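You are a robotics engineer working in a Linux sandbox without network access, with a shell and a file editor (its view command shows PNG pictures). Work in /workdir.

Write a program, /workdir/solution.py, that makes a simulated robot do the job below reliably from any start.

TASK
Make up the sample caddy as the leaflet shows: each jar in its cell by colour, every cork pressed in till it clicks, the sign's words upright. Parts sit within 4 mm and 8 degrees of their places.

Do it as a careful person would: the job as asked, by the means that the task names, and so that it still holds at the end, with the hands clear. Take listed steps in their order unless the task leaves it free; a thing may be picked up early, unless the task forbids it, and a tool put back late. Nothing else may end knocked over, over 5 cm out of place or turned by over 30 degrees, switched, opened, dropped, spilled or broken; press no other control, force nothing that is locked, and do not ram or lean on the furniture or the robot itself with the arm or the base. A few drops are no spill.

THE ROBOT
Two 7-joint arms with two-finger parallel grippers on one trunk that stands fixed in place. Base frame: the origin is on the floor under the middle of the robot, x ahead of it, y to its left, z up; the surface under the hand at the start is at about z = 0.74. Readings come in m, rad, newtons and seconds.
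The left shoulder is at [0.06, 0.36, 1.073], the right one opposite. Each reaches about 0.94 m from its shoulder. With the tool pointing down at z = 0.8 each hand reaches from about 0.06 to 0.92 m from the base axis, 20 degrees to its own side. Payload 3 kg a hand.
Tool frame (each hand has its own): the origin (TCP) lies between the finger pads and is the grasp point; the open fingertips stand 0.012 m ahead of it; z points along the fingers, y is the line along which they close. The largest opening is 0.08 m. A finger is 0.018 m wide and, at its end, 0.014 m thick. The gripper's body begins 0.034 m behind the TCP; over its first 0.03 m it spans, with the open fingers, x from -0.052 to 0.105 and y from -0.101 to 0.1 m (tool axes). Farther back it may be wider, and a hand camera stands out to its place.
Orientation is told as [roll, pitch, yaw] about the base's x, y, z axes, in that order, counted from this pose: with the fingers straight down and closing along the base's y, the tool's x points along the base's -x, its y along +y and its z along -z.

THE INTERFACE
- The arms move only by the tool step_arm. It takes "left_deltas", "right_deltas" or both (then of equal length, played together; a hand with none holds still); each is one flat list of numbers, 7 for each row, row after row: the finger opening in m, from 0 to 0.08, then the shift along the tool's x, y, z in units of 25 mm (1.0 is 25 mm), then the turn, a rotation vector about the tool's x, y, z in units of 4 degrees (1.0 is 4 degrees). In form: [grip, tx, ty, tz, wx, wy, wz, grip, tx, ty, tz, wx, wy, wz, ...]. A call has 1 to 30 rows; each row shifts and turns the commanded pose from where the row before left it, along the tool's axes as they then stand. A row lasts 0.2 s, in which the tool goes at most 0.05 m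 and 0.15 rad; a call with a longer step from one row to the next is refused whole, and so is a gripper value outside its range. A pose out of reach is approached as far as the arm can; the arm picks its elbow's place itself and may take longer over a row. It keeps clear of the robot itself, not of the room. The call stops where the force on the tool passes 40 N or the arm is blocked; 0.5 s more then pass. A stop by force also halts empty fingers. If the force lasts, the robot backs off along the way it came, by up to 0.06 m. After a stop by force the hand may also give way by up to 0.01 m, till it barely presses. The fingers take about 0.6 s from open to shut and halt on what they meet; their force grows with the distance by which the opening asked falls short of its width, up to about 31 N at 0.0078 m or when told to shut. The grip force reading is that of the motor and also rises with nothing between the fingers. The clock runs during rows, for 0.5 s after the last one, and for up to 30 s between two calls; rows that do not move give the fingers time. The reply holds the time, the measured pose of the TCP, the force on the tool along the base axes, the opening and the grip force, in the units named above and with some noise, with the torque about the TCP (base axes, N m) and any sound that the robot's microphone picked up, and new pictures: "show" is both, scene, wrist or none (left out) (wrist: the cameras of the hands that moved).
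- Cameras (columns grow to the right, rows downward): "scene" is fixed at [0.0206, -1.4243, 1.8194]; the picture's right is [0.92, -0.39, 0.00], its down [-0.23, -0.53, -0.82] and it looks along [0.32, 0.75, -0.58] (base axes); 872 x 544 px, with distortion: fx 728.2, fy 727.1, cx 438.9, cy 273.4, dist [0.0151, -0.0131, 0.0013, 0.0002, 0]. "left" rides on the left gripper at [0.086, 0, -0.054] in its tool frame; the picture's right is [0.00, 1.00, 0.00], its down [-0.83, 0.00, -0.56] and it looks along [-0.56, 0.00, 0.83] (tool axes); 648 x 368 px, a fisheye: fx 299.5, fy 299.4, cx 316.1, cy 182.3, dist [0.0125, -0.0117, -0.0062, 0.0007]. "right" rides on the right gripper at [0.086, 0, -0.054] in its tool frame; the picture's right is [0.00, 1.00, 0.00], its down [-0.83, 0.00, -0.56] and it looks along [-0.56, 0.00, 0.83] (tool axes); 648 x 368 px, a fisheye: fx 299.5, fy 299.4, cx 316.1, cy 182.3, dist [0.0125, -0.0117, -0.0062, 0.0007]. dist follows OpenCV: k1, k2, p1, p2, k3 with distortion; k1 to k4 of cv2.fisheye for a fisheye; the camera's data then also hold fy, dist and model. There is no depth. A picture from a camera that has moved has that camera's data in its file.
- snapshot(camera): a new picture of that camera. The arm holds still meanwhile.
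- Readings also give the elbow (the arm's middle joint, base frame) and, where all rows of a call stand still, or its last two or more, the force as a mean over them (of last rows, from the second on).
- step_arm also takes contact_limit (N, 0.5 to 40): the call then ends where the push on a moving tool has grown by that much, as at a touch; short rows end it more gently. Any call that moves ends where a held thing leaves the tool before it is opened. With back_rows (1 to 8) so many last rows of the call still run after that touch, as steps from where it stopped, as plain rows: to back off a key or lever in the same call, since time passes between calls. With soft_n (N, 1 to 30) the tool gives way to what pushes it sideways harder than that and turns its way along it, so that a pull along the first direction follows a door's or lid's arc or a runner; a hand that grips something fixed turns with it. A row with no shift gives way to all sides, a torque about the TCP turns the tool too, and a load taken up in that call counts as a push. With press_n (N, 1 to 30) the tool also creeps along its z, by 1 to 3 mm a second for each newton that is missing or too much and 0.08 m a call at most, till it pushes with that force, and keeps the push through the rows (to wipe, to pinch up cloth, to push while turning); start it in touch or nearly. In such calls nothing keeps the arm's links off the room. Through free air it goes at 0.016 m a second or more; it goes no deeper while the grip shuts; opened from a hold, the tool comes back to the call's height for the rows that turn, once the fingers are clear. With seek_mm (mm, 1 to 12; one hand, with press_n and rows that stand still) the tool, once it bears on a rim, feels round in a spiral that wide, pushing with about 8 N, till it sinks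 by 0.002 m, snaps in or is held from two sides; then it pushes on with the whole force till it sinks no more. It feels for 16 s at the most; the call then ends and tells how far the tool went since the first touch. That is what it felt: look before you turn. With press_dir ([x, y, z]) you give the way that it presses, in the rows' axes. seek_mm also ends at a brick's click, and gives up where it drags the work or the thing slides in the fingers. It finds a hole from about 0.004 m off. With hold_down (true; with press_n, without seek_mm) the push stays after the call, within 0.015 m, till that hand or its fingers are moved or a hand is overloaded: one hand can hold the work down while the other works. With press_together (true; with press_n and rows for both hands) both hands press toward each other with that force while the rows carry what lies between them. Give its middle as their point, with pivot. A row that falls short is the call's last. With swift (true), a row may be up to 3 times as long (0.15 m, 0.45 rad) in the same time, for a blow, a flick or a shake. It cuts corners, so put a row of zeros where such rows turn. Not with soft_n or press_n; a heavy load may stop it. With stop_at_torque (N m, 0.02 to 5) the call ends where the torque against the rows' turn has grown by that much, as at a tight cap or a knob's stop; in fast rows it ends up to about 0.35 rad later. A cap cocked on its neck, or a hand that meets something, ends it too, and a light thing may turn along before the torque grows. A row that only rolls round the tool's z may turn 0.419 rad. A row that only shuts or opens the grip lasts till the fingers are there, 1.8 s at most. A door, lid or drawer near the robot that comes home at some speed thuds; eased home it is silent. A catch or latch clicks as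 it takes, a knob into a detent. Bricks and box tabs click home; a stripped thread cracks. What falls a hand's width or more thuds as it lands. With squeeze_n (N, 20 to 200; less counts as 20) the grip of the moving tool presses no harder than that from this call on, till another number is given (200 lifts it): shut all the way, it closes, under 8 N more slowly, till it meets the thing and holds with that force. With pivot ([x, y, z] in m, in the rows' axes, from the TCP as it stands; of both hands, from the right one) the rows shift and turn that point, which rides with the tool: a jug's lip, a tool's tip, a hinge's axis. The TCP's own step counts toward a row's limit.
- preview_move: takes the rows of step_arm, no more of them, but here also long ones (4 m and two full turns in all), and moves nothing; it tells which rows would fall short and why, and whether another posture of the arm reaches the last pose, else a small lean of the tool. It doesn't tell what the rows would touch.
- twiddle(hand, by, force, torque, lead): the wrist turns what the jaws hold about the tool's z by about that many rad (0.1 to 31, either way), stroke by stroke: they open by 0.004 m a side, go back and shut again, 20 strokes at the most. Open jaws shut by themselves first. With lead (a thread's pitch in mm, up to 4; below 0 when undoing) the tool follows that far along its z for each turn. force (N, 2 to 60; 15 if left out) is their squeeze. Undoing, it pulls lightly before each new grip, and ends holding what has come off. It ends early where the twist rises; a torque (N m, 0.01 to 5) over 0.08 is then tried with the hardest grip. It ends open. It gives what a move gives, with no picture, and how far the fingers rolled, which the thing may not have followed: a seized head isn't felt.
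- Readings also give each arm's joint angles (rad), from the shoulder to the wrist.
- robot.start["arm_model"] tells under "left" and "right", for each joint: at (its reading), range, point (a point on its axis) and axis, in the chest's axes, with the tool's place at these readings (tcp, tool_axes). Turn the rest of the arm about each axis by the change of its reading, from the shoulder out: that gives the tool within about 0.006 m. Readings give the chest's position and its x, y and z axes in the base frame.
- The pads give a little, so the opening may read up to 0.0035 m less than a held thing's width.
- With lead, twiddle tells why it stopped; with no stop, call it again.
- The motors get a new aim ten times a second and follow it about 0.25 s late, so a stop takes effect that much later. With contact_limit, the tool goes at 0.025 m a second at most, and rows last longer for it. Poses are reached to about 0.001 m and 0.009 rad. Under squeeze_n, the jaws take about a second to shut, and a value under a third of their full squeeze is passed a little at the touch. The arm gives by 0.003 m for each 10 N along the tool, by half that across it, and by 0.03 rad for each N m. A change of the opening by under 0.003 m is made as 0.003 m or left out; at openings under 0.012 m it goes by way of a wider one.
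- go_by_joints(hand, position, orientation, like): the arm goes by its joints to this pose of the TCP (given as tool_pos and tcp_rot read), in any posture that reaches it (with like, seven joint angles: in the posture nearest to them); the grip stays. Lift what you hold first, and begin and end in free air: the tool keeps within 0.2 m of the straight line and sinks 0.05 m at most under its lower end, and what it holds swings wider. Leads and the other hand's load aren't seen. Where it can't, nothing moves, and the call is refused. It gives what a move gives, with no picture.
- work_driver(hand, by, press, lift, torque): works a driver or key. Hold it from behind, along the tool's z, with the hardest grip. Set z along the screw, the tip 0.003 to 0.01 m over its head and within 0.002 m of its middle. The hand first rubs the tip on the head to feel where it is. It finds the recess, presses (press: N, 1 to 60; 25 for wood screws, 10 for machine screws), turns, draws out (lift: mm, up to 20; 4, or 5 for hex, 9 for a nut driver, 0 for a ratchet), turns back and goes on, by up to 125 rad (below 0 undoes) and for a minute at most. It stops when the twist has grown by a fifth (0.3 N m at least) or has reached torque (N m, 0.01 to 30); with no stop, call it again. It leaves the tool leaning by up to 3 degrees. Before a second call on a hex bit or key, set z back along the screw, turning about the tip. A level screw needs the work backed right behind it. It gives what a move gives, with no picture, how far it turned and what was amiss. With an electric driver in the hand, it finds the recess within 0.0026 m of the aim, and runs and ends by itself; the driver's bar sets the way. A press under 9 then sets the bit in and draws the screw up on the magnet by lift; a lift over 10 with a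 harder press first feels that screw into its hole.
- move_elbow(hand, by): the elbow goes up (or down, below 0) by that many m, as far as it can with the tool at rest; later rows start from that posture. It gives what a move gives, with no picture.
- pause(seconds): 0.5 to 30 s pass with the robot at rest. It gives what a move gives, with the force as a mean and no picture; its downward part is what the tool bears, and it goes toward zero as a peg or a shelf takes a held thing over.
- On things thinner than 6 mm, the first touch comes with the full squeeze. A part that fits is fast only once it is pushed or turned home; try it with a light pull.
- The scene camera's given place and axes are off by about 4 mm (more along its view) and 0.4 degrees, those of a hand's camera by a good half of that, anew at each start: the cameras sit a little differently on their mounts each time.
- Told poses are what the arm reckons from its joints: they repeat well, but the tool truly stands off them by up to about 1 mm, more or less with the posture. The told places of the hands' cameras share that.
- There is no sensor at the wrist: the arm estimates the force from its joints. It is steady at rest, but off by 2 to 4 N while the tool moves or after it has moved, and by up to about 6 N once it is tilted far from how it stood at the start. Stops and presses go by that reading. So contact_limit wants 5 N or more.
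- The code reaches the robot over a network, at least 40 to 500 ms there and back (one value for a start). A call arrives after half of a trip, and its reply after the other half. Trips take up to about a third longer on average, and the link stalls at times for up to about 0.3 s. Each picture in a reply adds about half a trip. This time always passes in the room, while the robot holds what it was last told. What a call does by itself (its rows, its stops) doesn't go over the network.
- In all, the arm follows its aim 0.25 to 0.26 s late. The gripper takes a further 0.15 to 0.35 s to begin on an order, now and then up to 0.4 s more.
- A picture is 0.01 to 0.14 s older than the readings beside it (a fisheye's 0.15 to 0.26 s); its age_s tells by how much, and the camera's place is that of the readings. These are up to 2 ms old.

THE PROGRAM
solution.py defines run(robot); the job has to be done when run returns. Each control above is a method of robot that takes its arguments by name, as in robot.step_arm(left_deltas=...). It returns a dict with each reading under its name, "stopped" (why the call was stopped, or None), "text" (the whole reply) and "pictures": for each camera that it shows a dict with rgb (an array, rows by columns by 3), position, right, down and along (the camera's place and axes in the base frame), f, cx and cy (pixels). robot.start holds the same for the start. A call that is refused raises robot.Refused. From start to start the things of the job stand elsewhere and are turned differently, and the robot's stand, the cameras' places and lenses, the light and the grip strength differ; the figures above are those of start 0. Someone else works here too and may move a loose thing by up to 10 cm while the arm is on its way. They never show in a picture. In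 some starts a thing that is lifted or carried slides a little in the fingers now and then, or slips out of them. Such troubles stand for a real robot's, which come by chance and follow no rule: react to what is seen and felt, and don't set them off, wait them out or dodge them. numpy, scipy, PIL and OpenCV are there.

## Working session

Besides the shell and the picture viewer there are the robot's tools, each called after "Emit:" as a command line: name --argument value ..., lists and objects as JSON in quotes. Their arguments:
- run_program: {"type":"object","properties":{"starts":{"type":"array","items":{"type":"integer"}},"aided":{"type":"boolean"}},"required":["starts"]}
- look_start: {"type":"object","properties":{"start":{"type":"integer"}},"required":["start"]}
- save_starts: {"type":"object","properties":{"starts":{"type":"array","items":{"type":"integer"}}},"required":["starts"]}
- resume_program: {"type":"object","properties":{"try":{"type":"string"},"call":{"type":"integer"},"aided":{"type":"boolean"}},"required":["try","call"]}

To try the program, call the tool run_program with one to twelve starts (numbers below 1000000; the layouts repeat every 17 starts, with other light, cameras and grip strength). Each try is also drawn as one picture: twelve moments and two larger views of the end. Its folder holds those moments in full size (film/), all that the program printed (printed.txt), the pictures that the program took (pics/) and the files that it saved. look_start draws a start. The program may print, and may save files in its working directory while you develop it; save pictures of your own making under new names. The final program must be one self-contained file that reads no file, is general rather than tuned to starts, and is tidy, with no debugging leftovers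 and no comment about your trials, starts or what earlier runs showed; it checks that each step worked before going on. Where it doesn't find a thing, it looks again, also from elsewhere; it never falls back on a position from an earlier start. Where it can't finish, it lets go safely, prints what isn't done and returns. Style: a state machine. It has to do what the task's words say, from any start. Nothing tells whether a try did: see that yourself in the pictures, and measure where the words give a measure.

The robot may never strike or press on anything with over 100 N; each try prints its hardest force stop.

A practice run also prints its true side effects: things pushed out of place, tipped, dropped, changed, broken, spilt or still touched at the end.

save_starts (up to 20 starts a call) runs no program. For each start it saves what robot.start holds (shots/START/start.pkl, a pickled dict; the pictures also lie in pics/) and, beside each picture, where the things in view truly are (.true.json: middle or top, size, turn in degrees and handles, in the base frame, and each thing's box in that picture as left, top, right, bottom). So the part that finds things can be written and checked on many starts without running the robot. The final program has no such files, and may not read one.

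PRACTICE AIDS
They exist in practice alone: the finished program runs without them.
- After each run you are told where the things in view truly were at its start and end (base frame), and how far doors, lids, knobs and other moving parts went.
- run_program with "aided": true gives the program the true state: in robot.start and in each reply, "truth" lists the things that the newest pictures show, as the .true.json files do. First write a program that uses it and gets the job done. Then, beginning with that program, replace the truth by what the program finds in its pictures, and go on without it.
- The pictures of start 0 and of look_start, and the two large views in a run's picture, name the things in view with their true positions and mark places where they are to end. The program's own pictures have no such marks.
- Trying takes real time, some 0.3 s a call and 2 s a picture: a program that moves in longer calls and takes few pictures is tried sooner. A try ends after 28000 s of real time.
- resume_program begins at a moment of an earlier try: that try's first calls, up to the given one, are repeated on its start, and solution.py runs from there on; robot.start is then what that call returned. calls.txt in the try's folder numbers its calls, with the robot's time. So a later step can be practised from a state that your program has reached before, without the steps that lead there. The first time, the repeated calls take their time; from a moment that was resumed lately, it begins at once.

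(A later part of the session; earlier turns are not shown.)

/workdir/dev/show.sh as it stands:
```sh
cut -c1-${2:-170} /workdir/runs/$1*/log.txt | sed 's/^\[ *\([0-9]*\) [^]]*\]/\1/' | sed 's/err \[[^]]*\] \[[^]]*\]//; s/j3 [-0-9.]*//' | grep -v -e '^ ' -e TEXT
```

```bash
cd /workdir; grep -v "settle\|cork 0\|round 0\|fallen [01]\|top_grip None" runs/027_start120/log.txt | sed -n '/resumed/,$p' | sed 's/err \[[^]]*\] \[[^]]*\]//; s/j3 [-0-9.]*//' | cut -c1-190 | head -150
```

```text
[ 83 261.8 c10] ---- resumed []
[ 83 261.8 c10] == find_fallen sign
[ 84 275.0 c10]   play l 11 L  [443.4 392.1 946.3]  w 79.8 F [0.3, -0.1, 1.2]   | true [390 388 741] tilt 90 yaw -60.0
[ 85 279.2 c10]   play l 14 L  [444.7 345.1 946.2]  w 79.8 F [1.0, -1.4, 1.0]   | true [390 388 741] tilt 90 yaw -60.0
[ 85 279.2 c27]   see_fallen sign centre [389.3 383.0 749.5] lean 90 x-heading -59 top-heading -149  | vs truth [-0.7 -5.0 8.5] tilt 90 yaw -60.0
[ 85 279.2 c38] == retrieve sign
[ 86 312.1 c38]   play l 14 L  [417.4 409.9 873.5]  w 79.8 F [3.0, -0.3, 1.5]   | true [390 388 741] tilt 90 yaw -60.0
[ 87 316.6 c39]   play l 15 L  [420.7 361.7 873.2]  w 79.8 F [0.1, 1.0, 1.2]   | true [390 388 741] tilt 90 yaw -60.0
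[ 87 316.6 c45]   see_fallen sign centre [392.6 387.5 741.5] lean 90 x-heading -60 top-heading -150  | vs truth [2.6 -0.5 0.5] tilt 90 yaw -60.0
[ 87 316.6 c45]   < take_fallen False
[ 87 316.6 c45] == tip_up sign
[ 87 316.6 c45] == drag sign
[ 88 326.1 c45]   play l 7   [396.7 389.9 770.6]  w 51.8 F [0.8, 0.9, 2.2]   | true [390 388 741] tilt 90 yaw -60.0
[ 89 329.3 c45]   play l 12  {'contact_limit': 7} [397.5 389.8 757.7]  w 51.8 F [1.3, 1.0, 1.9]   | true [390 388 741] tilt 90 yaw -60.0
[ 89 329.3 c45]     TEXT ['stopped in row 12 (left hand): TOUCH']
[ 90 330.2 c45]   play l 1   [398.6 389.5 757.7]  w 51.8 F [0.6, -1.4, 1.2]   | true [390 387 741] tilt 90 yaw -60.0
[ 92 340.5 c45]   play l 44  {'press_n': 8} [404.2 177.6 757.3]  w 51.8 F [2.0, 12.1, 12.8]   | true [405 189 741] tilt 90 yaw -169.0
[ 93 341.6 c45]   play l 2   [403.4 174.5 804.2]  w 51.8 F [3.5, 1.2, -2.7]   | true [405 188 741] tilt 90 yaw -169.0
[ 93 341.6 c45]   < slide True
[ 93 341.6 c45] == retrieve sign
[ 94 344.4 c46]   play l 7 L  [402.2 185.3 866.5]  w 79.8 F [0.4, -1.1, -0.1]   | true [405 188 741] tilt 90 yaw -169.0
[ 95 348.6 c46]   play l 14 L  [400.0 180.0 866.8]  w 79.8 F [1.3, 0.1, 0.1]   | true [405 188 741] tilt 90 yaw -169.0
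[ 95 348.6 c46]   see_caddy  | vs truth [0.2 -0.8 0.0] tilt 0 yaw -90.0
[ 95 348.6 c52]   see_fallen sign centre [405.0 187.6 742.5] lean 91 x-heading -170 top-heading 100  | vs truth [-0.0 -0.4 1.5] tilt 90 yaw -169.0
[ 95 348.6 c52]   < take_fallen False
[ 95 348.6 c52] == tip_up sign
[ 96 360.4 c53]   play l 18   [414.4 266.2 765.9]  w 59.8 F [0.4, 0.1, 0.6]   | true [405 188 741] tilt 90 yaw -169.0
[ 97 363.4 c53]   play l 12  {'contact_limit': 7} [414.3 266.0 752.7]  w 59.8 F [1.6, -0.1, 1.8]   | true [405 188 741] tilt 90 yaw -169.0
[ 97 363.4 c53]     TEXT ['stopped in row 12 (left hand): the force on the tool passed its limit at 40 N (the readings are from after the']
[ 98 364.3 c53]   play l 1   [414.3 266.0 752.8]  w 59.8 F [1.4, -0.1, 1.4]   | true [405 188 741] tilt 90 yaw -169.0
[ 99 366.8 c53]   play l 9   [414.5 234.7 752.9]  w 59.8 F [3.0, 7.0, 1.1]   | true [398 169 742] tilt 90 yaw 180.0
[100 368.1 c53]   play l 3   [414.2 234.1 762.0]  w 59.8 F [2.0, 7.7, 0.6]   | true [398 169 746] tilt 85 yaw -180.0
[101 369.6 c53]   play l 4   [414.9 229.7 776.6]  w 59.8 F [2.0, 1.1, -0.9]   | true [398 169 741] tilt 90 yaw -180.0
[102 371.7 c53]   play l 7   [414.5 221.5 799.4]  w 59.8 F [3.0, 0.4, 1.2]   | true [398 169 741] tilt 90 yaw -180.0
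[103 374.0 c53]   play l 8   [415.1 204.4 823.8]  w 59.8 F [2.2, 1.8, -1.4]   | true [398 169 741] tilt 90 yaw -180.0
[104 376.4 c53]   play l 8   [414.9 183.1 842.6]  w 59.8 F [1.7, 1.5, 0.1]   | true [398 169 741] tilt 90 yaw -180.0
[105 378.6 c53]   play l 8   [415.0 157.7 854.9]  w 59.8 F [3.1, 1.0, -1.3]   | true [398 169 741] tilt 90 yaw -180.0
[106 380.9 c53]   play l 8   [414.5 129.8 860.5]  w 59.8 F [1.3, 0.5, -0.7]   | true [398 169 741] tilt 90 yaw -180.0
[107 382.6 c53]   play l 5   [414.4 113.1 860.2]  w 59.8 F [-0.4, 0.9, -1.1]   | true [398 169 741] tilt 90 yaw -180.0
[108 385.0 c53]   play l 8   [414.4 127.7 910.4]  w 59.8 F [2.9, -1.9, 0.3]   | true [398 169 741] tilt 90 yaw -180.0
[108 385.0 c53] == retrieve sign
[109 387.5 c53]   play l 5 L  [413.9 113.7 922.1]  w 79.8 F [2.3, 0.5, 1.0]   | true [398 169 741] tilt 90 yaw -180.0
[110 391.8 c53]   play l 14 L  [410.1 108.4 922.0]  w 79.8 F [2.0, 0.6, -1.9]   | true [398 169 741] tilt 90 yaw -180.0
[110 391.8 c53]   see_caddy  | vs truth [0.2 -0.9 0.0] tilt 0 yaw -90.0
[110 391.8 c58] TROUBLE the sign is not found
[110 391.8 c58] == recover sign
[111 399.9 c58]   play l 6  {'contact_limit': 25} [409.7 108.7 971.6]  w 79.8 F [2.0, -2.6, -1.9]   | true [398 169 741] tilt 90 yaw -180.0
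[111 399.9 c58] == find_fallen sign
[112 404.0 c58]   play l 14 L  [405.5 144.4 946.4]  w 79.8 F [2.4, -0.2, -1.1]   | true [398 169 741] tilt 90 yaw -180.0
[113 408.3 c58]   play l 14 L  [378.7 106.0 946.3]  w 79.8 F [1.5, 0.9, 1.2]   | true [398 169 741] tilt 90 yaw -180.0
[113 408.3 c74]   see_fallen sign centre [398.4 167.2 741.5] lean 90 x-heading -179 top-heading 91  | vs truth [0.4 -1.8 0.5] tilt 90 yaw -180.0
[113 408.3 c84] == retrieve sign
[114 437.7 c84]   play l 13 L  [396.7 171.2 865.3]  w 79.8 F [0.9, -0.9, 0.9]   | true [398 169 741] tilt 90 yaw -180.0
[115 442.0 c84]   play l 14 L  [393.6 165.8 865.4]  w 79.8 F [2.7, 1.0, 1.1]   | true [398 169 741] tilt 90 yaw -180.0
[115 442.0 c84]   see_caddy  | vs truth [0.3 -0.7 0.0] tilt 0 yaw -90.0
[115 442.0 c89]   see_fallen sign centre [398.0 167.0 741.5] lean 90 x-heading -180 top-heading 90  | vs truth [0.0 -2.0 0.5] tilt 90 yaw -180.0
[115 442.0 c89]   < take_fallen False
[115 442.0 c89] == tip_up sign
[116 452.2 c89]   play l 17   [396.9 245.8 766.0]  w 59.8 F [3.1, 0.7, -0.2]   | true [398 169 741] tilt 90 yaw -180.0
[117 455.3 c89]   play l 12  {'contact_limit': 7} [397.3 244.8 752.7]  w 59.8 F [2.0, -0.2, 1.8]   | true [398 169 741] tilt 90 yaw -180.0
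[117 455.3 c89]     TEXT ['stopped in row 12 (left hand): TOUCH']
[118 456.2 c89]   play l 1   [397.2 243.9 752.8]  w 59.8 F [1.2, 0.9, 0.7]   | true [398 169 741] tilt 90 yaw -180.0
[119 457.7 c89]   play l 4   [397.3 231.1 753.1]  w 59.8 F [1.5, 6.0, 1.7]   | true [398 166 742] tilt 90 yaw -180.0
[120 459.0 c89]   play l 3   [397.0 229.9 762.8]  w 59.8 F [-1.1, 2.8, -1.4]   | true [397 164 746] tilt 85 yaw -180.0
[121 460.5 c89]   play l 4   [397.7 225.3 776.1]  w 59.8 F [0.0, 0.8, 0.7]   | true [397 165 741] tilt 90 yaw -180.0
[122 462.6 c89]   play l 7   [397.6 217.5 799.4]  w 59.8 F [2.6, 0.3, -0.6]   | true [397 165 741] tilt 90 yaw -180.0
[123 464.9 c90]   play l 8   [398.0 200.7 824.1]  w 59.8 F [1.2, 0.6, -2.1]   | true [397 165 741] tilt 90 yaw -180.0
[124 467.2 c90]   play l 8   [398.0 179.5 842.5]  w 59.8 F [4.0, -1.9, 0.9]   | true [397 165 741] tilt 90 yaw -180.0
[125 469.5 c90]   play l 8   [398.4 153.5 854.9]  w 59.8 F [2.4, 1.0, 2.1]   | true [397 165 741] tilt 90 yaw -180.0
[126 471.8 c90]   play l 8   [398.3 126.4 860.8]  w 59.8 F [0.9, 0.7, -1.0]   | true [397 165 741] tilt 90 yaw -180.0
[127 473.5 c90]   play l 5   [397.9 109.5 859.9]  w 59.8 F [1.3, 0.9, 1.1]   | true [397 165 741] tilt 90 yaw -180.0
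[128 475.9 c90]   play l 8   [398.4 124.0 910.7]  w 59.8 F [2.1, 0.4, -0.9]   | true [397 165 741] tilt 90 yaw -180.0
[128 475.9 c90] == retrieve sign
[129 478.4 c90]   play l 4 L  [397.4 110.2 921.7]  w 79.8 F [1.6, -1.0, 0.0]   | true [397 165 741] tilt 90 yaw -180.0
[130 482.7 c90]   play l 14 L  [393.5 105.4 921.8]  w 79.8 F [1.1, 0.2, 0.4]   | true [397 165 741] tilt 90 yaw -180.0
[130 482.7 c90]   see_caddy  | vs truth [0.1 -1.5 0.0] tilt 0 yaw -90.0
[130 482.7 c94] TROUBLE the sign is not found
[130 482.7 c94] == recover sign
[131 489.5 c94]   play l 6  {'contact_limit': 25} [393.2 104.6 971.4]  w 79.8 F [1.5, -0.7, -0.7]   | true [397 165 741] tilt 90 yaw -180.0
[131 489.5 c94] == give_up sign
[131 489.5 c94] == find_fallen long divider
[132 492.5 c94]   play l 11   [469.6 369.6 1019.8]  w 79.8 F [-1.8, 0.4, 1.0]   | true [489 -19 741] tilt 90 yaw -89.0
[133 496.4 c94]   play r 13 L  [452.6 -17.5 946.2]  w 80.0 F [2.0, 2.2, -0.1]   | true [489 -19 741] tilt 90 yaw -89.0
[134 500.7 c94]   play r 14 L  [481.7 -54.7 945.9]  w 80.0 F [1.0, 0.9, 0.0]   | true [489 -19 741] tilt 90 yaw -89.0
[134 500.7 c108]   see_fallen long divider centre [488.5 -18.1 741.5] lean 90 x-heading -90 top-heading -180  | vs truth [-0.5 0.9 0.5] tilt 90 yaw -89.0
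[134 500.7 c119] == retrieve long divider
[135 530.2 c119]   play r 14 L  [484.1 -17.5 865.8]  w 80.0 F [1.8, -1.5, 1.7]   | true [489 -19 741] tilt 90 yaw -89.0
[136 534.5 c119]   play r 14 L  [487.5 -22.6 865.7]  w 80.0 F [1.6, 0.8, -0.5]   | true [489 -19 741] tilt 90 yaw -89.0
[136 534.5 c119]   see_caddy  | vs truth [-0.6 1.1 0.0] tilt 0 yaw -90.0
[136 534.5 c125]   see_fallen long divider centre [488.3 -18.0 741.5] lean 90 x-heading -90 top-heading -180  | vs truth [-0.7 1.0 0.5] tilt 90 yaw -89.0
[136 534.5 c125]   < take_fallen False
[136 534.5 c125] == lay_out long divider
[136 534.5 c125]   < carry False
[136 534.5 c125] == drag long divider
[137 544.9 c126]   play r 14   [488.4 -17.8 769.0]  w 52.0 F [2.0, -0.2, 1.1]   | true [489 -19 741] tilt 90 yaw -89.0
[138 548.3 c126]   play r 12  {'contact_limit': 7} [488.5 -18.0 755.4]  w 52.0 F [3.4, 0.2, 2.0]   | true [489 -19 741] tilt 90 yaw -89.0
[138 548.3 c126]     TEXT ['stopped in row 12 (right hand): TOUCH']
[139 549.2 c126]   play r 1   [488.6 -18.0 755.5]  w 52.0 F [3.4, 0.3, 2.0]   | true [489 -19 741] tilt 90 yaw -89.0
[140 551.9 c126]   play r 14  {'press_n': 8} [489.3 33.0 755.3]  w 51.9 F [1.0, 0.2, 2.0]   | true [491 11 741] tilt 90 yaw -89.0
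[140 551.9 c126]     TEXT ['stopped in row 11 (right hand): the force on the tool passed its limit at 40 N (the readings are from after th']
[141 553.0 c126]   play r 2   [489.0 32.7 805.1]  w 52.0 F [2.0, -0.6, -0.4]   | true [492 11 741] tilt 90 yaw -89.0
[141 553.0 c126]   < slide True
[141 553.0 c126] == retrieve long divider
[142 555.2 c126]   play r 4 L  [484.9 32.7 866.9]  w 80.0 F [1.4, 1.2, -1.5]   | true [492 11 741] tilt 90 yaw -89.0
[143 559.4 c126]   play r 14 L  [489.0 28.1 866.9]  w 80.0 F [1.9, -0.2, 0.8]   | true [492 11 741] tilt 90 yaw -89.0
[143 559.4 c126]   see_caddy  | vs truth [-0.5 1.2 0.0] tilt 0 yaw -90.0
[143 559.4 c131]   see_fallen long divider centre [491.2 12.4 742.8] lean 90 x-heading -89 top-heading -179  | vs truth [-0.8 1.4 1.8] tilt 90 yaw -89.0
[143 559.4 c131]   < take_fallen False
[143 559.4 c131] == lay_out long divider
[143 559.4 c132]   < carry False
[143 559.4 c132] == drag long divider
[144 570.0 c132]   play r 15   [491.6 12.7 769.8]  w 52.0 F [1.3, 0.4, 2.4]   | true [492 11 741] tilt 90 yaw -89.0
[145 573.2 c132]   play r 12  {'contact_limit': 7} [491.6 12.3 755.4]  w 52.1 F [0.6, -0.4, 5.7]   | true [492 11 741] tilt 90 yaw -89.0
[146 574.1 c132]   play r 1   [491.6 12.3 755.4]  w 52.1 F [0.6, -0.5, 5.6]   | true [492 11 741] tilt 90 yaw -89.0
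[147 576.1 c132]   play r 14  {'press_n': 8} [491.8 25.8 755.5]  w 52.0 F [1.8, 0.0, 1.4]   | true [492 19 741] tilt 90 yaw -89.0
[147 576.1 c132]     TEXT ['stopped in row 7 (right hand): the force on the tool passed its limit at 40 N (the readings are from after the']
[148 577.2 c132]   play r 2   [491.9 25.2 804.6]  w 52.0 F [2.7, 1.2, -0.9]   | true [492 19 741] tilt 90 yaw -89.0
[148 577.2 c132]   < slide True
[148 577.2 c132] == retrieve long divider
[149 579.4 c132]   play r 4 L  [487.1 25.6 866.6]  w 80.0 F [3.3, 0.8, -1.5]   | true [492 19 741] tilt 90 yaw -89.0
[150 583.6 c132]   play r 14 L  [491.3 21.2 867.0]  w 80.0 F [1.6, 0.8, -0.5]   | true [492 19 741] tilt 90 yaw -89.0
[150 583.6 c132]   see_caddy  | vs truth [-0.6 1.3 0.0] tilt 0 yaw -90.0
[150 583.6 c138]   see_fallen long divider centre [491.7 20.3 743.0] lean 90 x-heading -89 top-heading -179  | vs truth [-0.3 1.3 2.0] tilt 90 yaw -89.0
[150 583.6 c138]   < take_fallen False
[150 583.6 c138] == lay_out long divider
[150 583.6 c138]   < carry False
[150 583.6 c138] == drag long divider
[151 593.9 c138]   play r 15   [492.0 19.9 770.5]  w 52.0 F [0.8, 1.3, 0.9]   | true [492 19 741] tilt 90 yaw -89.0
[152 597.3 c138]   play r 12  {'contact_limit': 7} [492.4 19.8 755.3]  w 52.0 F [2.2, -0.2, 1.4]   | true [492 19 741] tilt 90 yaw -89.0
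[152 597.3 c138]     TEXT ['stopped in row 12 (right hand): TOUCH']
[153 598.2 c138]   play r 1   [493.4 19.6 755.3]  w 52.0 F [2.3, -0.1, 0.2]   | true [492 19 741] tilt 90 yaw -89.0
[154 601.7 c138]   play r 14  {'press_n': 8} [492.0 -79.6 755.3]  w 51.9 F [2.4, 4.1, 6.4]   | true [494 -34 741] tilt 90 yaw -88.0
[155 602.8 c138]   play r 2   [492.3 -81.5 801.8]  w 52.0 F [2.8, 0.2, -2.3]   | true [494 -34 741] tilt 90 yaw -88.0
[155 602.8 c138]   < slide True
[155 602.8 c138] == retrieve long divider
[156 604.9 c138]   play r 4 L  [487.3 -78.3 867.4]  w 80.0 F [1.6, 1.5, -1.5]   | true [494 -34 741] tilt 90 yaw -88.0
[157 609.2 c138]   play r 14 L  [490.3 -83.7 867.7]  w 80.0 F [2.3, 0.6, -0.3]   | true [494 -34 741] tilt 90 yaw -88.0
[157 609.2 c139]   see_caddy  | vs truth [-0.3 1.3 0.0] tilt 0 yaw -90.0
[157 609.2 c144]   see_fallen long divider centre [494.2 -32.8 743.3] lean 89 x-heading -88 top-heading -178  | vs truth [0.2 1.2 2.3] tilt 90 yaw -88.0
[157 609.2 c144]   < take_fallen False
[157 609.2 c144] == lay_out long divider
[157 609.2 c144]   < carry False
[157 609.2 c144] == drag long divider
[158 619.3 c145]   play r 13   [494.3 -31.8 772.5]  w 52.0 F [1.3, 1.2, -0.3]   | true [494 -34 741] tilt 90 yaw -88.0
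[159 622.4 c145]   play r 12  {'contact_limit': 7} [494.3 -32.0 755.3]  w 52.0 F [1.9, -0.1, 2.8]   | true [494 -34 741] tilt 90 yaw -88.0
[160 623.3 c145]   play r 1   [494.3 -30.9 755.2]  w 52.0 F [2.3, -1.0, 1.2]   | true [494 -34 741] tilt 90 yaw -88.0
[161 626.5 c145]   play r 15  {'press_n': 8} [495.2 -93.0 755.4]  w 52.1 F [0.6, 0.5, -0.2]   | true [497 -70 741] tilt 90 yaw -87.0
[161 626.5 c145]     TEXT ['stopped in row 13 (right hand): the force on the tool passed its limit at 40 N (the readings are from after th']
[162 627.6 c145]   play r 2   [495.2 -92.7 805.8]  w 52.0 F [2.5, -0.2, -0.8]   | true [497 -70 741] tilt 90 yaw -87.0
[162 627.6 c145]   < slide True
```

```bash
cd /workdir; grep -v "settle\|cork 0\|round 0\|fallen [01]\|top_grip None" runs/027_start120/log.txt | sed -n '/^\[162 /,$p' | sed 's/err \[[^]]*\] \[[^]]*\]//; s/j3 [-0-9.]*//' | grep -v " L  \[" | cut -c1-190 | head -190
```

```text
[162 627.6 c145]   play r 2   [495.2 -92.7 805.8]  w 52.0 F [2.5, -0.2, -0.8]   | true [497 -70 741] tilt 90 yaw -87.0
[162 627.6 c145]   < slide True
[162 627.6 c145] == retrieve long divider
[164 634.0 c145]   see_caddy  | vs truth [-0.4 1.2 0.0] tilt 0 yaw -90.0
[164 634.0 c151]   see_fallen long divider centre [497.1 -68.6 741.5] lean 90 x-heading -87 top-heading -177  | vs truth [0.1 1.4 0.5] tilt 90 yaw -87.0
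[164 634.0 c151]   < take_fallen False
[164 634.0 c151] == lay_out long divider
[164 634.0 c151]   < carry False
[164 634.0 c151] == drag long divider
[165 644.2 c151]   play r 13   [497.2 -67.9 768.8]  w 52.0 F [3.3, 1.4, 1.3]   | true [497 -70 741] tilt 90 yaw -87.0
[166 647.3 c151]   play r 12  {'contact_limit': 7} [497.6 -68.2 755.4]  w 52.0 F [1.9, 0.7, 2.1]   | true [497 -70 741] tilt 90 yaw -87.0
[166 647.3 c151]     TEXT ['stopped in row 12 (right hand): TOUCH']
[167 648.2 c151]   play r 1   [497.7 -68.2 755.4]  w 52.0 F [1.9, 0.7, 2.0]   | true [497 -70 741] tilt 90 yaw -87.0
[168 651.9 c151]   play r 15  {'press_n': 8} [498.1 -166.2 755.2]  w 51.8 F [-0.1, 5.8, 8.3]   | true [501 -126 741] tilt 90 yaw -86.0
[169 653.0 c151]   play r 2   [497.8 -168.3 802.0]  w 52.0 F [3.1, -0.5, 0.8]   | true [501 -126 741] tilt 90 yaw -86.0
[169 653.0 c151]   < slide True
[169 653.0 c151] == retrieve long divider
[171 659.5 c157]   see_fallen long divider centre [501.3 -124.7 741.5] lean 90 x-heading -86 top-heading -176  | vs truth [0.3 1.3 0.5] tilt 90 yaw -86.0
[171 659.5 c157]   < take_fallen False
[171 659.5 c157] == lay_out long divider
[171 659.5 c157]   < carry False
[171 659.5 c157] == drag long divider
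[172 669.9 c158]   play r 12   [500.8 -123.6 769.6]  w 52.0 F [2.1, 0.3, 2.6]   | true [501 -126 741] tilt 90 yaw -86.0
[173 672.9 c158]   play r 12  {'contact_limit': 7} [501.3 -123.5 755.1]  w 52.0 F [0.9, 0.0, 6.5]   | true [501 -126 741] tilt 90 yaw -86.0
[174 673.9 c158]   play r 1   [501.3 -123.5 755.2]  w 52.0 F [2.2, -0.8, 0.5]   | true [501 -126 741] tilt 90 yaw -86.0
[175 677.6 c158]   play r 15  {'press_n': 8} [501.5 -222.0 755.4]  w 51.6 F [1.1, 6.4, 9.3]   | true [505 -195 741] tilt 90 yaw -85.0
[176 678.7 c158]   play r 2   [501.4 -223.8 802.0]  w 52.0 F [1.8, 0.2, -1.4]   | true [505 -196 741] tilt 90 yaw -85.0
[176 678.7 c158]   < slide True
[176 678.7 c158] == retrieve long divider
[178 685.5 c164]   see_fallen long divider centre [504.7 -194.6 741.5] lean 90 x-heading -86 top-heading -176  | vs truth [-0.3 1.4 0.5] tilt 90 yaw -85.0
[178 685.5 c164]   < take_fallen False
[178 685.5 c164] == lay_out long divider
[178 685.5 c164]   < carry False
[178 685.5 c164] == drag long divider
[179 696.1 c165]   play r 11   [505.3 -193.7 769.9]  w 52.0 F [2.6, 0.5, 1.3]   | true [505 -196 741] tilt 90 yaw -85.0
[180 699.2 c165]   play r 12  {'contact_limit': 7} [505.6 -193.7 755.4]  w 52.0 F [2.9, -1.1, 4.6]   | true [505 -196 741] tilt 90 yaw -85.0
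[181 700.1 c165]   play r 1   [505.6 -193.7 755.4]  w 52.0 F [2.8, -1.1, 4.7]   | true [505 -196 741] tilt 90 yaw -85.0
[182 702.6 c165]   play r 9  {'press_n': 8} [471.0 -228.6 755.2]  w 51.9 F [5.0, 3.6, 7.6]   | true [481 -220 742] tilt 90 yaw -86.0
[183 703.7 c165]   play r 2   [469.6 -229.6 801.9]  w 52.0 F [4.2, 2.3, -1.4]   | true [481 -220 741] tilt 90 yaw -86.0
[183 703.7 c165]   < slide True
[183 703.7 c165] == retrieve long divider
[185 710.5 c170]   see_fallen long divider centre [480.4 -218.7 742.7] lean 90 x-heading -86 top-heading -176  | vs truth [-0.6 1.3 1.7] tilt 90 yaw -86.0
[185 710.5 c170]   < take_fallen False
[185 710.5 c170] == lay_out long divider
[185 710.5 c171]   < top_grip 180
[186 721.7 c171]   play r 24   [480.0 -217.9 767.0]  w 52.0 F [1.6, -0.7, 1.2]   | true [481 -220 741] tilt 90 yaw -86.0
[187 724.8 c171]   play r 12  {'contact_limit': 7} [480.8 -218.3 752.3]  w 52.0 F [-0.5, -0.2, 5.0]   | true [481 -220 741] tilt 90 yaw -86.0
[188 725.7 c171]   play r 1   [480.8 -218.3 752.3]  w 52.0 F [-0.1, -0.1, 4.4]   | true [481 -220 741] tilt 90 yaw -86.0
[189 727.5 c171]   play r 1   [480.7 -217.8 752.4]  w 38.8 F [-0.3, -0.8, 5.4]   | true [481 -220 741] tilt 90 yaw -86.0
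[189 727.5 c171]   < pinch None
[190 729.7 c171] TROUBLE the long divider has slipped out of the fingers
[190 729.7 c171] == recover long divider
[191 732.3 c171]   play r 6  {'contact_limit': 25} [452.3 -171.7 860.5]  w 0.0 F [2.0, 0.2, -0.4]   | true [486 -177 746] tilt 74 yaw -73.0
[191 732.3 c171] == give_up long divider
[191 732.3 c171] == find_fallen first short divider
[193 740.4 c183]   see_fallen first short divider centre [657.3 -105.8 749.5] lean 90 x-heading -96 top-heading 174  | vs truth [0.3 1.2 0.5] tilt 90 yaw -96.0
[193 740.4 c195] == retrieve first short divider
[195 773.0 c200]   see_fallen first short divider centre [657.2 -105.4 749.5] lean 90 x-heading -96 top-heading 174  | vs truth [0.2 1.6 0.5] tilt 90 yaw -96.0
[195 773.0 c200]   < take_fallen False
[195 773.0 c200] == lay_out first short divider
[195 773.0 c200]   < carry False
[195 773.0 c200] == drag first short divider
[196 781.9 c201]   play r 12   [657.7 -105.4 775.3]  w 52.0 F [1.3, 0.1, 0.9]   | true [657 -107 749] tilt 90 yaw -96.0
[197 785.3 c201]   play r 12  {'contact_limit': 7} [657.7 -105.5 763.2]  w 52.0 F [2.3, -0.2, 1.5]   | true [658 -107 749] tilt 90 yaw -96.0
[197 785.3 c201]     TEXT ['stopped in row 12 (right hand): TOUCH']
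[198 786.2 c201]   play r 1   [657.7 -105.4 763.2]  w 52.0 F [2.3, -0.2, 1.6]   | true [658 -107 749] tilt 90 yaw -96.0
[199 789.7 c201]   play r 14  {'press_n': 8} [588.9 -175.0 763.3]  w 51.8 F [5.5, 3.9, 9.0]   | true [599 -166 749] tilt 90 yaw -94.0
[200 791.0 c201]   play r 2   [587.3 -176.7 809.9]  w 52.0 F [2.3, 0.9, -1.4]   | true [598 -166 749] tilt 90 yaw -94.0
[200 791.0 c201]   < slide True
[200 791.0 c201] == retrieve first short divider
[202 797.6 c205]   see_fallen first short divider centre [597.3 -165.4 750.8] lean 91 x-heading -94 top-heading 176  | vs truth [-0.7 0.6 1.8] tilt 90 yaw -94.0
[202 797.6 c205]   < take_fallen False
[202 797.6 c205] == lay_out first short divider
[202 797.6 c205]   < top_grip 180
[203 804.2 c205]   play r 6   [597.3 -165.7 774.5]  w 52.0 F [1.1, 0.4, 0.6]   | true [598 -166 749] tilt 90 yaw -94.0
[204 807.6 c205]   play r 12  {'contact_limit': 7} [597.1 -165.5 760.4]  w 52.0 F [0.3, 0.1, 1.6]   | true [598 -166 749] tilt 90 yaw -94.0
[204 807.6 c205]     TEXT ['stopped in row 12 (right hand): TOUCH']
[205 808.5 c205]   play r 1   [597.2 -165.5 760.4]  w 52.0 F [0.2, 0.0, 1.8]   | true [598 -166 749] tilt 90 yaw -94.0
[206 810.3 c205]   play r 1   [597.1 -165.5 760.4]  w 38.9 F [0.0, 0.3, 1.0]   | true [597 -167 749] tilt 90 yaw -94.0
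[206 810.3 c205]   < pinch None
[207 814.5 c205]   play r 17   [400.3 -84.1 809.7]  w 38.9 F [2.3, 0.6, 0.4]   | vs truth [-0.7 -0.1 0.5] tilt 90 yaw 0.0
[208 817.6 c205]   play r 12  {'contact_limit': 7} [400.8 -84.5 796.3]  w 38.9 F [1.2, 1.5, 3.6]   | vs truth [-1.2 -0.5 0.1] tilt 90 yaw 0.0
[208 817.6 c205]     TEXT ['stopped in row 12 (right hand): TOUCH']
[209 818.5 c205]   play r 1   [400.3 -85.4 796.5]  w 38.9 F [1.8, 2.2, 2.0]   | vs truth [-1.7 -0.4 0.3] tilt 90 yaw 0.0
[210 819.8 c205]   play r 1   [400.4 -85.4 796.5]  w 51.9 F [1.9, 2.2, 2.1]   | true [402 -85 785] tilt 90 yaw 0.0
[211 820.9 c205]   play r 2   [400.2 -85.2 846.2]  w 51.9 F [2.3, 0.0, -1.6]   | true [402 -85 785] tilt 90 yaw 0.0
[211 820.9 c205]   < carry True
[211 820.9 c205] == retrieve first short divider
[214 833.5 c205]   see_caddy  | vs truth [-0.6 1.1 0.0] tilt 0 yaw -90.0
[214 833.5 c210]   see_fallen first short divider centre [401.1 -84.4 786.3] lean 91 x-heading -0 top-heading -90  | vs truth [-0.9 0.6 1.3] tilt 90 yaw 0.0
[214 833.5 c210]   < top_grip 180
[215 842.8 c210]   play r 15   [401.4 -133.8 840.2]  w 49.9 F [3.4, 1.9, 0.9]   | true [402 -85 785] tilt 90 yaw 0.0
[216 843.7 c210]   play r 1   [400.3 -107.7 816.8]  w 49.9 F [4.0, 0.5, 1.2]   | true [402 -85 785] tilt 90 yaw 0.0
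[217 845.4 c210]   play r 3  {'contact_limit': 9} [400.6 -89.0 799.9]  w 49.9 F [5.3, -0.3, 0.6]   | true [402 -85 785] tilt 90 yaw 0.0
[218 846.5 c210]   play r 2   [400.4 -85.5 813.6]  w 49.9 F [4.2, -0.2, -0.5]   | true [401 -82 791] tilt 73 yaw 0.0
[219 848.0 c210]   play r 1   [400.3 -85.4 814.0]  w 2.1 F [4.5, -0.1, -0.6]   | true [401 -69 800] tilt 49 yaw 0.0
[219 848.0 c210]   < scoop None
[219 848.0 c210]   < take_fallen True
[220 850.0 c210]   play r 4  {'contact_limit': 15} [400.2 -85.7 849.4]  w 2.1 F [4.5, 0.9, -1.2]   | vs truth [-0.8 -3.0 3.1] tilt 49 yaw 0.0
[220 850.0 c210] == insert first short divider
[220 850.0 c210]   > square_up
[221 853.2 c210]   see_caddy  | vs truth [-0.5 1.2 0.0] tilt 0 yaw -90.0
[222 855.4 c210]   play r 4  {'contact_limit': 8} [392.1 -59.0 825.7]  w 2.1 F [2.2, 0.8, 2.1]   | vs truth [-0.8 0.1 4.7] tilt 0 yaw 0.0
[222 855.4 c210]     TEXT ['stopped in row 4 (right hand): TOUCH']
[223 857.7 c210]   play r 8  {'press_n': 12} [393.2 -58.5 825.7]  w 2.1 F [-0.5, -2.3, 11.9]   | vs truth [-0.7 0.6 4.7] tilt 0 yaw 0.0
[223 857.7 c210]   < square_up 
[224 860.1 c211]   see_caddy  | vs truth [-0.6 1.2 0.0] tilt 0 yaw -90.0
[224 860.1 c211]   see_load 1 first short divider score 0.83 slid [-0.6 1.4 0.1] [0.0 -0.2 0.1]  | vs truth [0.2 1.8 0.0] tilt 0 yaw 0.0 | was  [-0.4 0.3 0.1] tilt 0 yaw 0.0
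[225 861.2 c211]   play r 1   [392.3 49.9 841.5]  w 2.1 F [2.2, 0.8, 1.5]   | vs truth [-0.0 1.5 -0.3] tilt 0 yaw 0.0
[226 862.3 c211]   play r 1   [392.1 48.7 835.3]  w 2.1 F [2.2, 2.2, 0.9]   | vs truth [-0.2 1.2 -0.5] tilt 0 yaw 0.0
[227 863.3 c211]   play r 1   [392.3 49.1 832.1]  w 2.1 F [2.2, 2.1, 1.4]   | vs truth [-0.2 1.7 0.3] tilt 1 yaw 0.0
[227 863.3 c211]   > sink
[228 864.8 c211]   play r 3  {'contact_limit': 6} [392.4 49.2 811.8]  w 2.1 F [2.7, 0.9, 1.2]   | vs truth [-0.1 1.8 0.0] tilt 1 yaw 0.0
[228 864.8 c211]   < sink 
[229 866.0 c211]   play r 1   [392.3 49.2 811.7]  w 12.1 F [2.4, 1.0, 1.3]   | true [393 49 774] tilt 0 yaw 0.0
[230 867.1 c211]   play r 2   [391.6 48.8 862.0]  w 12.1 F [2.7, 0.8, -0.3]  
[230 867.1 c211] == press first short divider
[230 867.1 c211]   > tamp
[231 869.0 c211]   see_caddy  | vs truth [-0.5 1.2 0.0] tilt 0 yaw -90.0
[232 870.2 c211]   play r 1   [392.5 51.4 841.6]  w 0.0 F [1.7, 0.0, 1.8]  
[233 872.8 c211]   play r 4  {'contact_limit': 6} [393.5 51.8 806.1]  w 0.0 F [1.2, 1.1, 1.0]  
[233 872.8 c211]     TEXT ['stopped in row 4 (right hand): TOUCH']
[234 875.0 c211]   play r 8  {'press_n': 10} [393.6 52.3 805.9]  w 0.0 F [0.5, 0.5, 9.4]  
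[235 876.2 c211]   play r 2   [393.6 51.6 851.3]  w 0.0 F [3.1, 0.1, -0.1]  
[235 876.2 c211]   < tamp -0.00010000000000010001
[235 876.2 c211] == check first short divider
[236 879.9 c211]   see_caddy  | vs truth [-1.0 1.0 0.0] tilt 0 yaw -90.0
[236 879.9 c211] == unrack second short divider
[239 890.2 c211]   play r 1   [746.2 -120.3 815.3]  w 32.2 F [3.4, -0.8, -1.5]  
[240 892.1 c211]   play r 4  {'contact_limit': 9} [746.1 -121.0 785.3]  w 32.2 F [2.4, 0.4, 1.9]  
[241 893.5 c211]   play r 1   [745.9 -121.0 785.4]  w 2.3 F [1.6, 0.4, 2.0]  
[242 895.0 c211]   play r 3  {'contact_limit': 15} [745.6 -120.1 805.1]  w 2.2 F [3.2, 1.0, -2.3]   | vs truth [-0.4 1.3 -0.3] tilt 0 yaw -90.0
[242 895.0 c211] == insert second short divider
[243 899.5 c211]   see_caddy  | vs truth [-0.7 1.1 0.0] tilt 0 yaw -90.0
[243 899.5 c211]   see_load 1 second short divider score 0.84 slid [1.5 1.5 0.1] [-0.0 -0.2 0.0]  | vs truth [-0.8 0.9 0.5] tilt 0 yaw -180.0 | was  [0.7 -0.6 0.6] tilt 0 yaw -180.0
[244 900.5 c211]   play r 1   [393.9 0.2 836.6]  w 2.2 F [3.2, 0.5, -0.3]   | vs truth [-0.3 1.7 0.1] tilt 0 yaw -180.0
[245 901.4 c211]   play r 1   [394.0 0.0 831.8]  w 2.2 F [3.2, -0.1, 0.4]   | vs truth [-0.2 1.4 0.3] tilt 1 yaw -180.0
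[246 902.3 c211]   play r 1   [394.3 0.2 827.7]  w 2.2 F [1.5, 0.3, 0.9]   | vs truth [0.2 1.7 0.2] tilt 0 yaw 180.0
[246 902.3 c211]   > sink
[247 903.8 c211]   play r 3  {'contact_limit': 6} [394.0 0.2 807.3]  w 2.2 F [2.2, 0.1, 1.1]   | vs truth [-0.2 1.7 -0.2] tilt 0 yaw 180.0
[247 903.8 c211]   < sink 
[248 904.9 c211]   play r 1   [394.0 0.1 807.3]  w 12.2 F [2.0, -0.1, 1.1]   | true [393 0 774] tilt 0 yaw 180.0
[249 906.0 c211]   play r 2   [394.0 0.5 857.1]  w 12.2 F [3.2, 0.0, -1.7]  
[249 906.0 c211] == press second short divider
[249 906.0 c211]   > tamp
[250 907.9 c211]   see_caddy  | vs truth [-0.6 0.9 0.0] tilt 0 yaw -90.0
[251 909.3 c211]   play r 1   [392.5 0.2 841.1]  w 0.0 F [2.5, 0.9, 0.8]  
[252 911.8 c212]   play r 4  {'contact_limit': 6} [392.1 0.6 806.2]  w 0.0 F [2.1, -0.5, 1.2]  
[252 911.8 c212]     TEXT ['stopped in row 4 (right hand): TOUCH']
[253 914.1 c212]   play r 8  {'press_n': 10} [392.8 1.1 806.0]  w 0.0 F [0.0, -2.6, 10.5]  
[254 915.2 c212]   play r 2   [392.2 0.3 851.8]  w 0.0 F [3.0, 2.0, -2.1]  
[254 915.2 c212]   < tamp 0.0
[254 915.2 c212] == check second short divider
[255 918.8 c212]   see_caddy  | vs truth [-0.7 1.2 0.0] tilt 0 yaw -90.0
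[255 918.8 c212] == find_fallen spoon
[257 926.4 c222]   see_fallen spoon centre [398.4 -126.2 745.0] lean 90 x-heading -79 top-heading -169  | vs truth [0.4 0.8 0.0] tilt 90 yaw -79.0
[257 926.4 c235] == retrieve spoon
[259 958.3 c235]   see_caddy  | vs truth [-0.2 1.0 0.0] tilt 0 yaw -90.0
[259 958.3 c239]   see_fallen spoon centre [398.8 -125.8 745.0] lean 90 x-heading -79 top-heading -169  | vs truth [0.8 1.2 0.0] tilt 90 yaw -79.0
[259 958.3 c239]   < take_fallen False
[259 958.3 c239] == lay_out spoon
[259 958.3 c239]   < carry False
[259 958.3 c239] == drag spoon
[260 968.9 c240]   play r 24   [398.9 -129.6 777.5]  w 52.0 F [3.4, 0.5, 0.3]   | true [398 -127 745] tilt 90 yaw -79.0
[261 972.0 c240]   play r 12  {'contact_limit': 7} [400.0 -129.8 762.2]  w 52.0 F [2.5, 1.0, 3.9]   | true [398 -127 745] tilt 90 yaw -79.0
[262 972.9 c240]   play r 1   [400.0 -129.8 762.3]  w 52.0 F [2.6, 1.7, 1.7]   | true [398 -127 745] tilt 90 yaw -79.0
[263 975.8 c240]   play r 14  {'press_n': 8} [440.5 -168.2 754.6]  w 52.0 F [2.8, -1.4, 3.2]   | true [399 -128 745] tilt 90 yaw -79.0
[263 975.8 c240]     TEXT ['stopped in row 12 (right hand): the force on the tool passed its limit at 40 N (the readings are from after th']
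[264 976.9 c240]   play r 2   [439.8 -167.4 803.9]  w 52.0 F [4.0, 2.2, -1.2]   | true [399 -128 745] tilt 90 yaw -79.0
[264 976.9 c240]   < slide True
[264 976.9 c240] == retrieve spoon
[266 984.9 c240]   see_caddy  | vs truth [-0.2 1.2 0.0] tilt 0 yaw -90.0
[266 984.9 c243]   see_fallen spoon centre [398.7 -128.3 748.0] lean 90 x-heading -78 top-heading -168  | vs truth [-0.3 -0.3 3.0] tilt 90 yaw -79.0
[266 984.9 c243]   < take_fallen False
[266 984.9 c243] == lay_out spoon
[266 984.9 c243]   < carry False
[266 984.9 c243] == drag spoon
[267 994.5 c244]   play r 23   [398.6 -131.4 782.0]  w 52.0 F [3.3, 1.0, 1.8]   | true [399 -128 745] tilt 90 yaw -79.0
[268 997.6 c244]   play r 12  {'contact_limit': 7} [398.8 -131.6 765.5]  w 52.0 F [3.6, 0.0, 2.9]   | true [399 -128 745] tilt 90 yaw -79.0
[269 998.5 c244]   play r 1   [397.7 -131.5 765.8]  w 52.0 F [3.5, 0.3, 1.7]   | true [399 -128 745] tilt 90 yaw -79.0
[270 1001.9 c244]   play r 14  {'press_n': 8} [454.8 -186.9 754.5]  w 52.0 F [2.7, 2.0, 1.1]   | true [399 -126 745] tilt 90 yaw -79.0
[270 1001.9 c244]     TEXT ['stopped in row 14 (right hand): the force on the tool passed its limit at 40 N (the readings are from after th']
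[271 1003.1 c244]   play r 2   [455.1 -186.9 804.8]  w 52.0 F [3.7, 1.1, 0.6]   | true [399 -126 745] tilt 90 yaw -79.0
[271 1003.1 c244]   < slide True
[271 1003.1 c244] == retrieve spoon
[273 1011.1 c250] TROUBLE the spoon is not found
[273 1011.1 c250] == recover spoon
[274 1020.1 c250]   play r 6  {'contact_limit': 25} [451.8 -186.6 909.6]  w 80.0 F [2.1, 1.1, -2.1]   | true [399 -126 745] tilt 90 yaw -79.0
[274 1020.1 c250] == find_fallen spoon
[276 1028.6 c262]   see_fallen spoon centre [399.2 -125.4 745.0] lean 90 x-heading -78 top-heading -168  | vs truth [0.2 0.6 0.0] tilt 90 yaw -79.0
```

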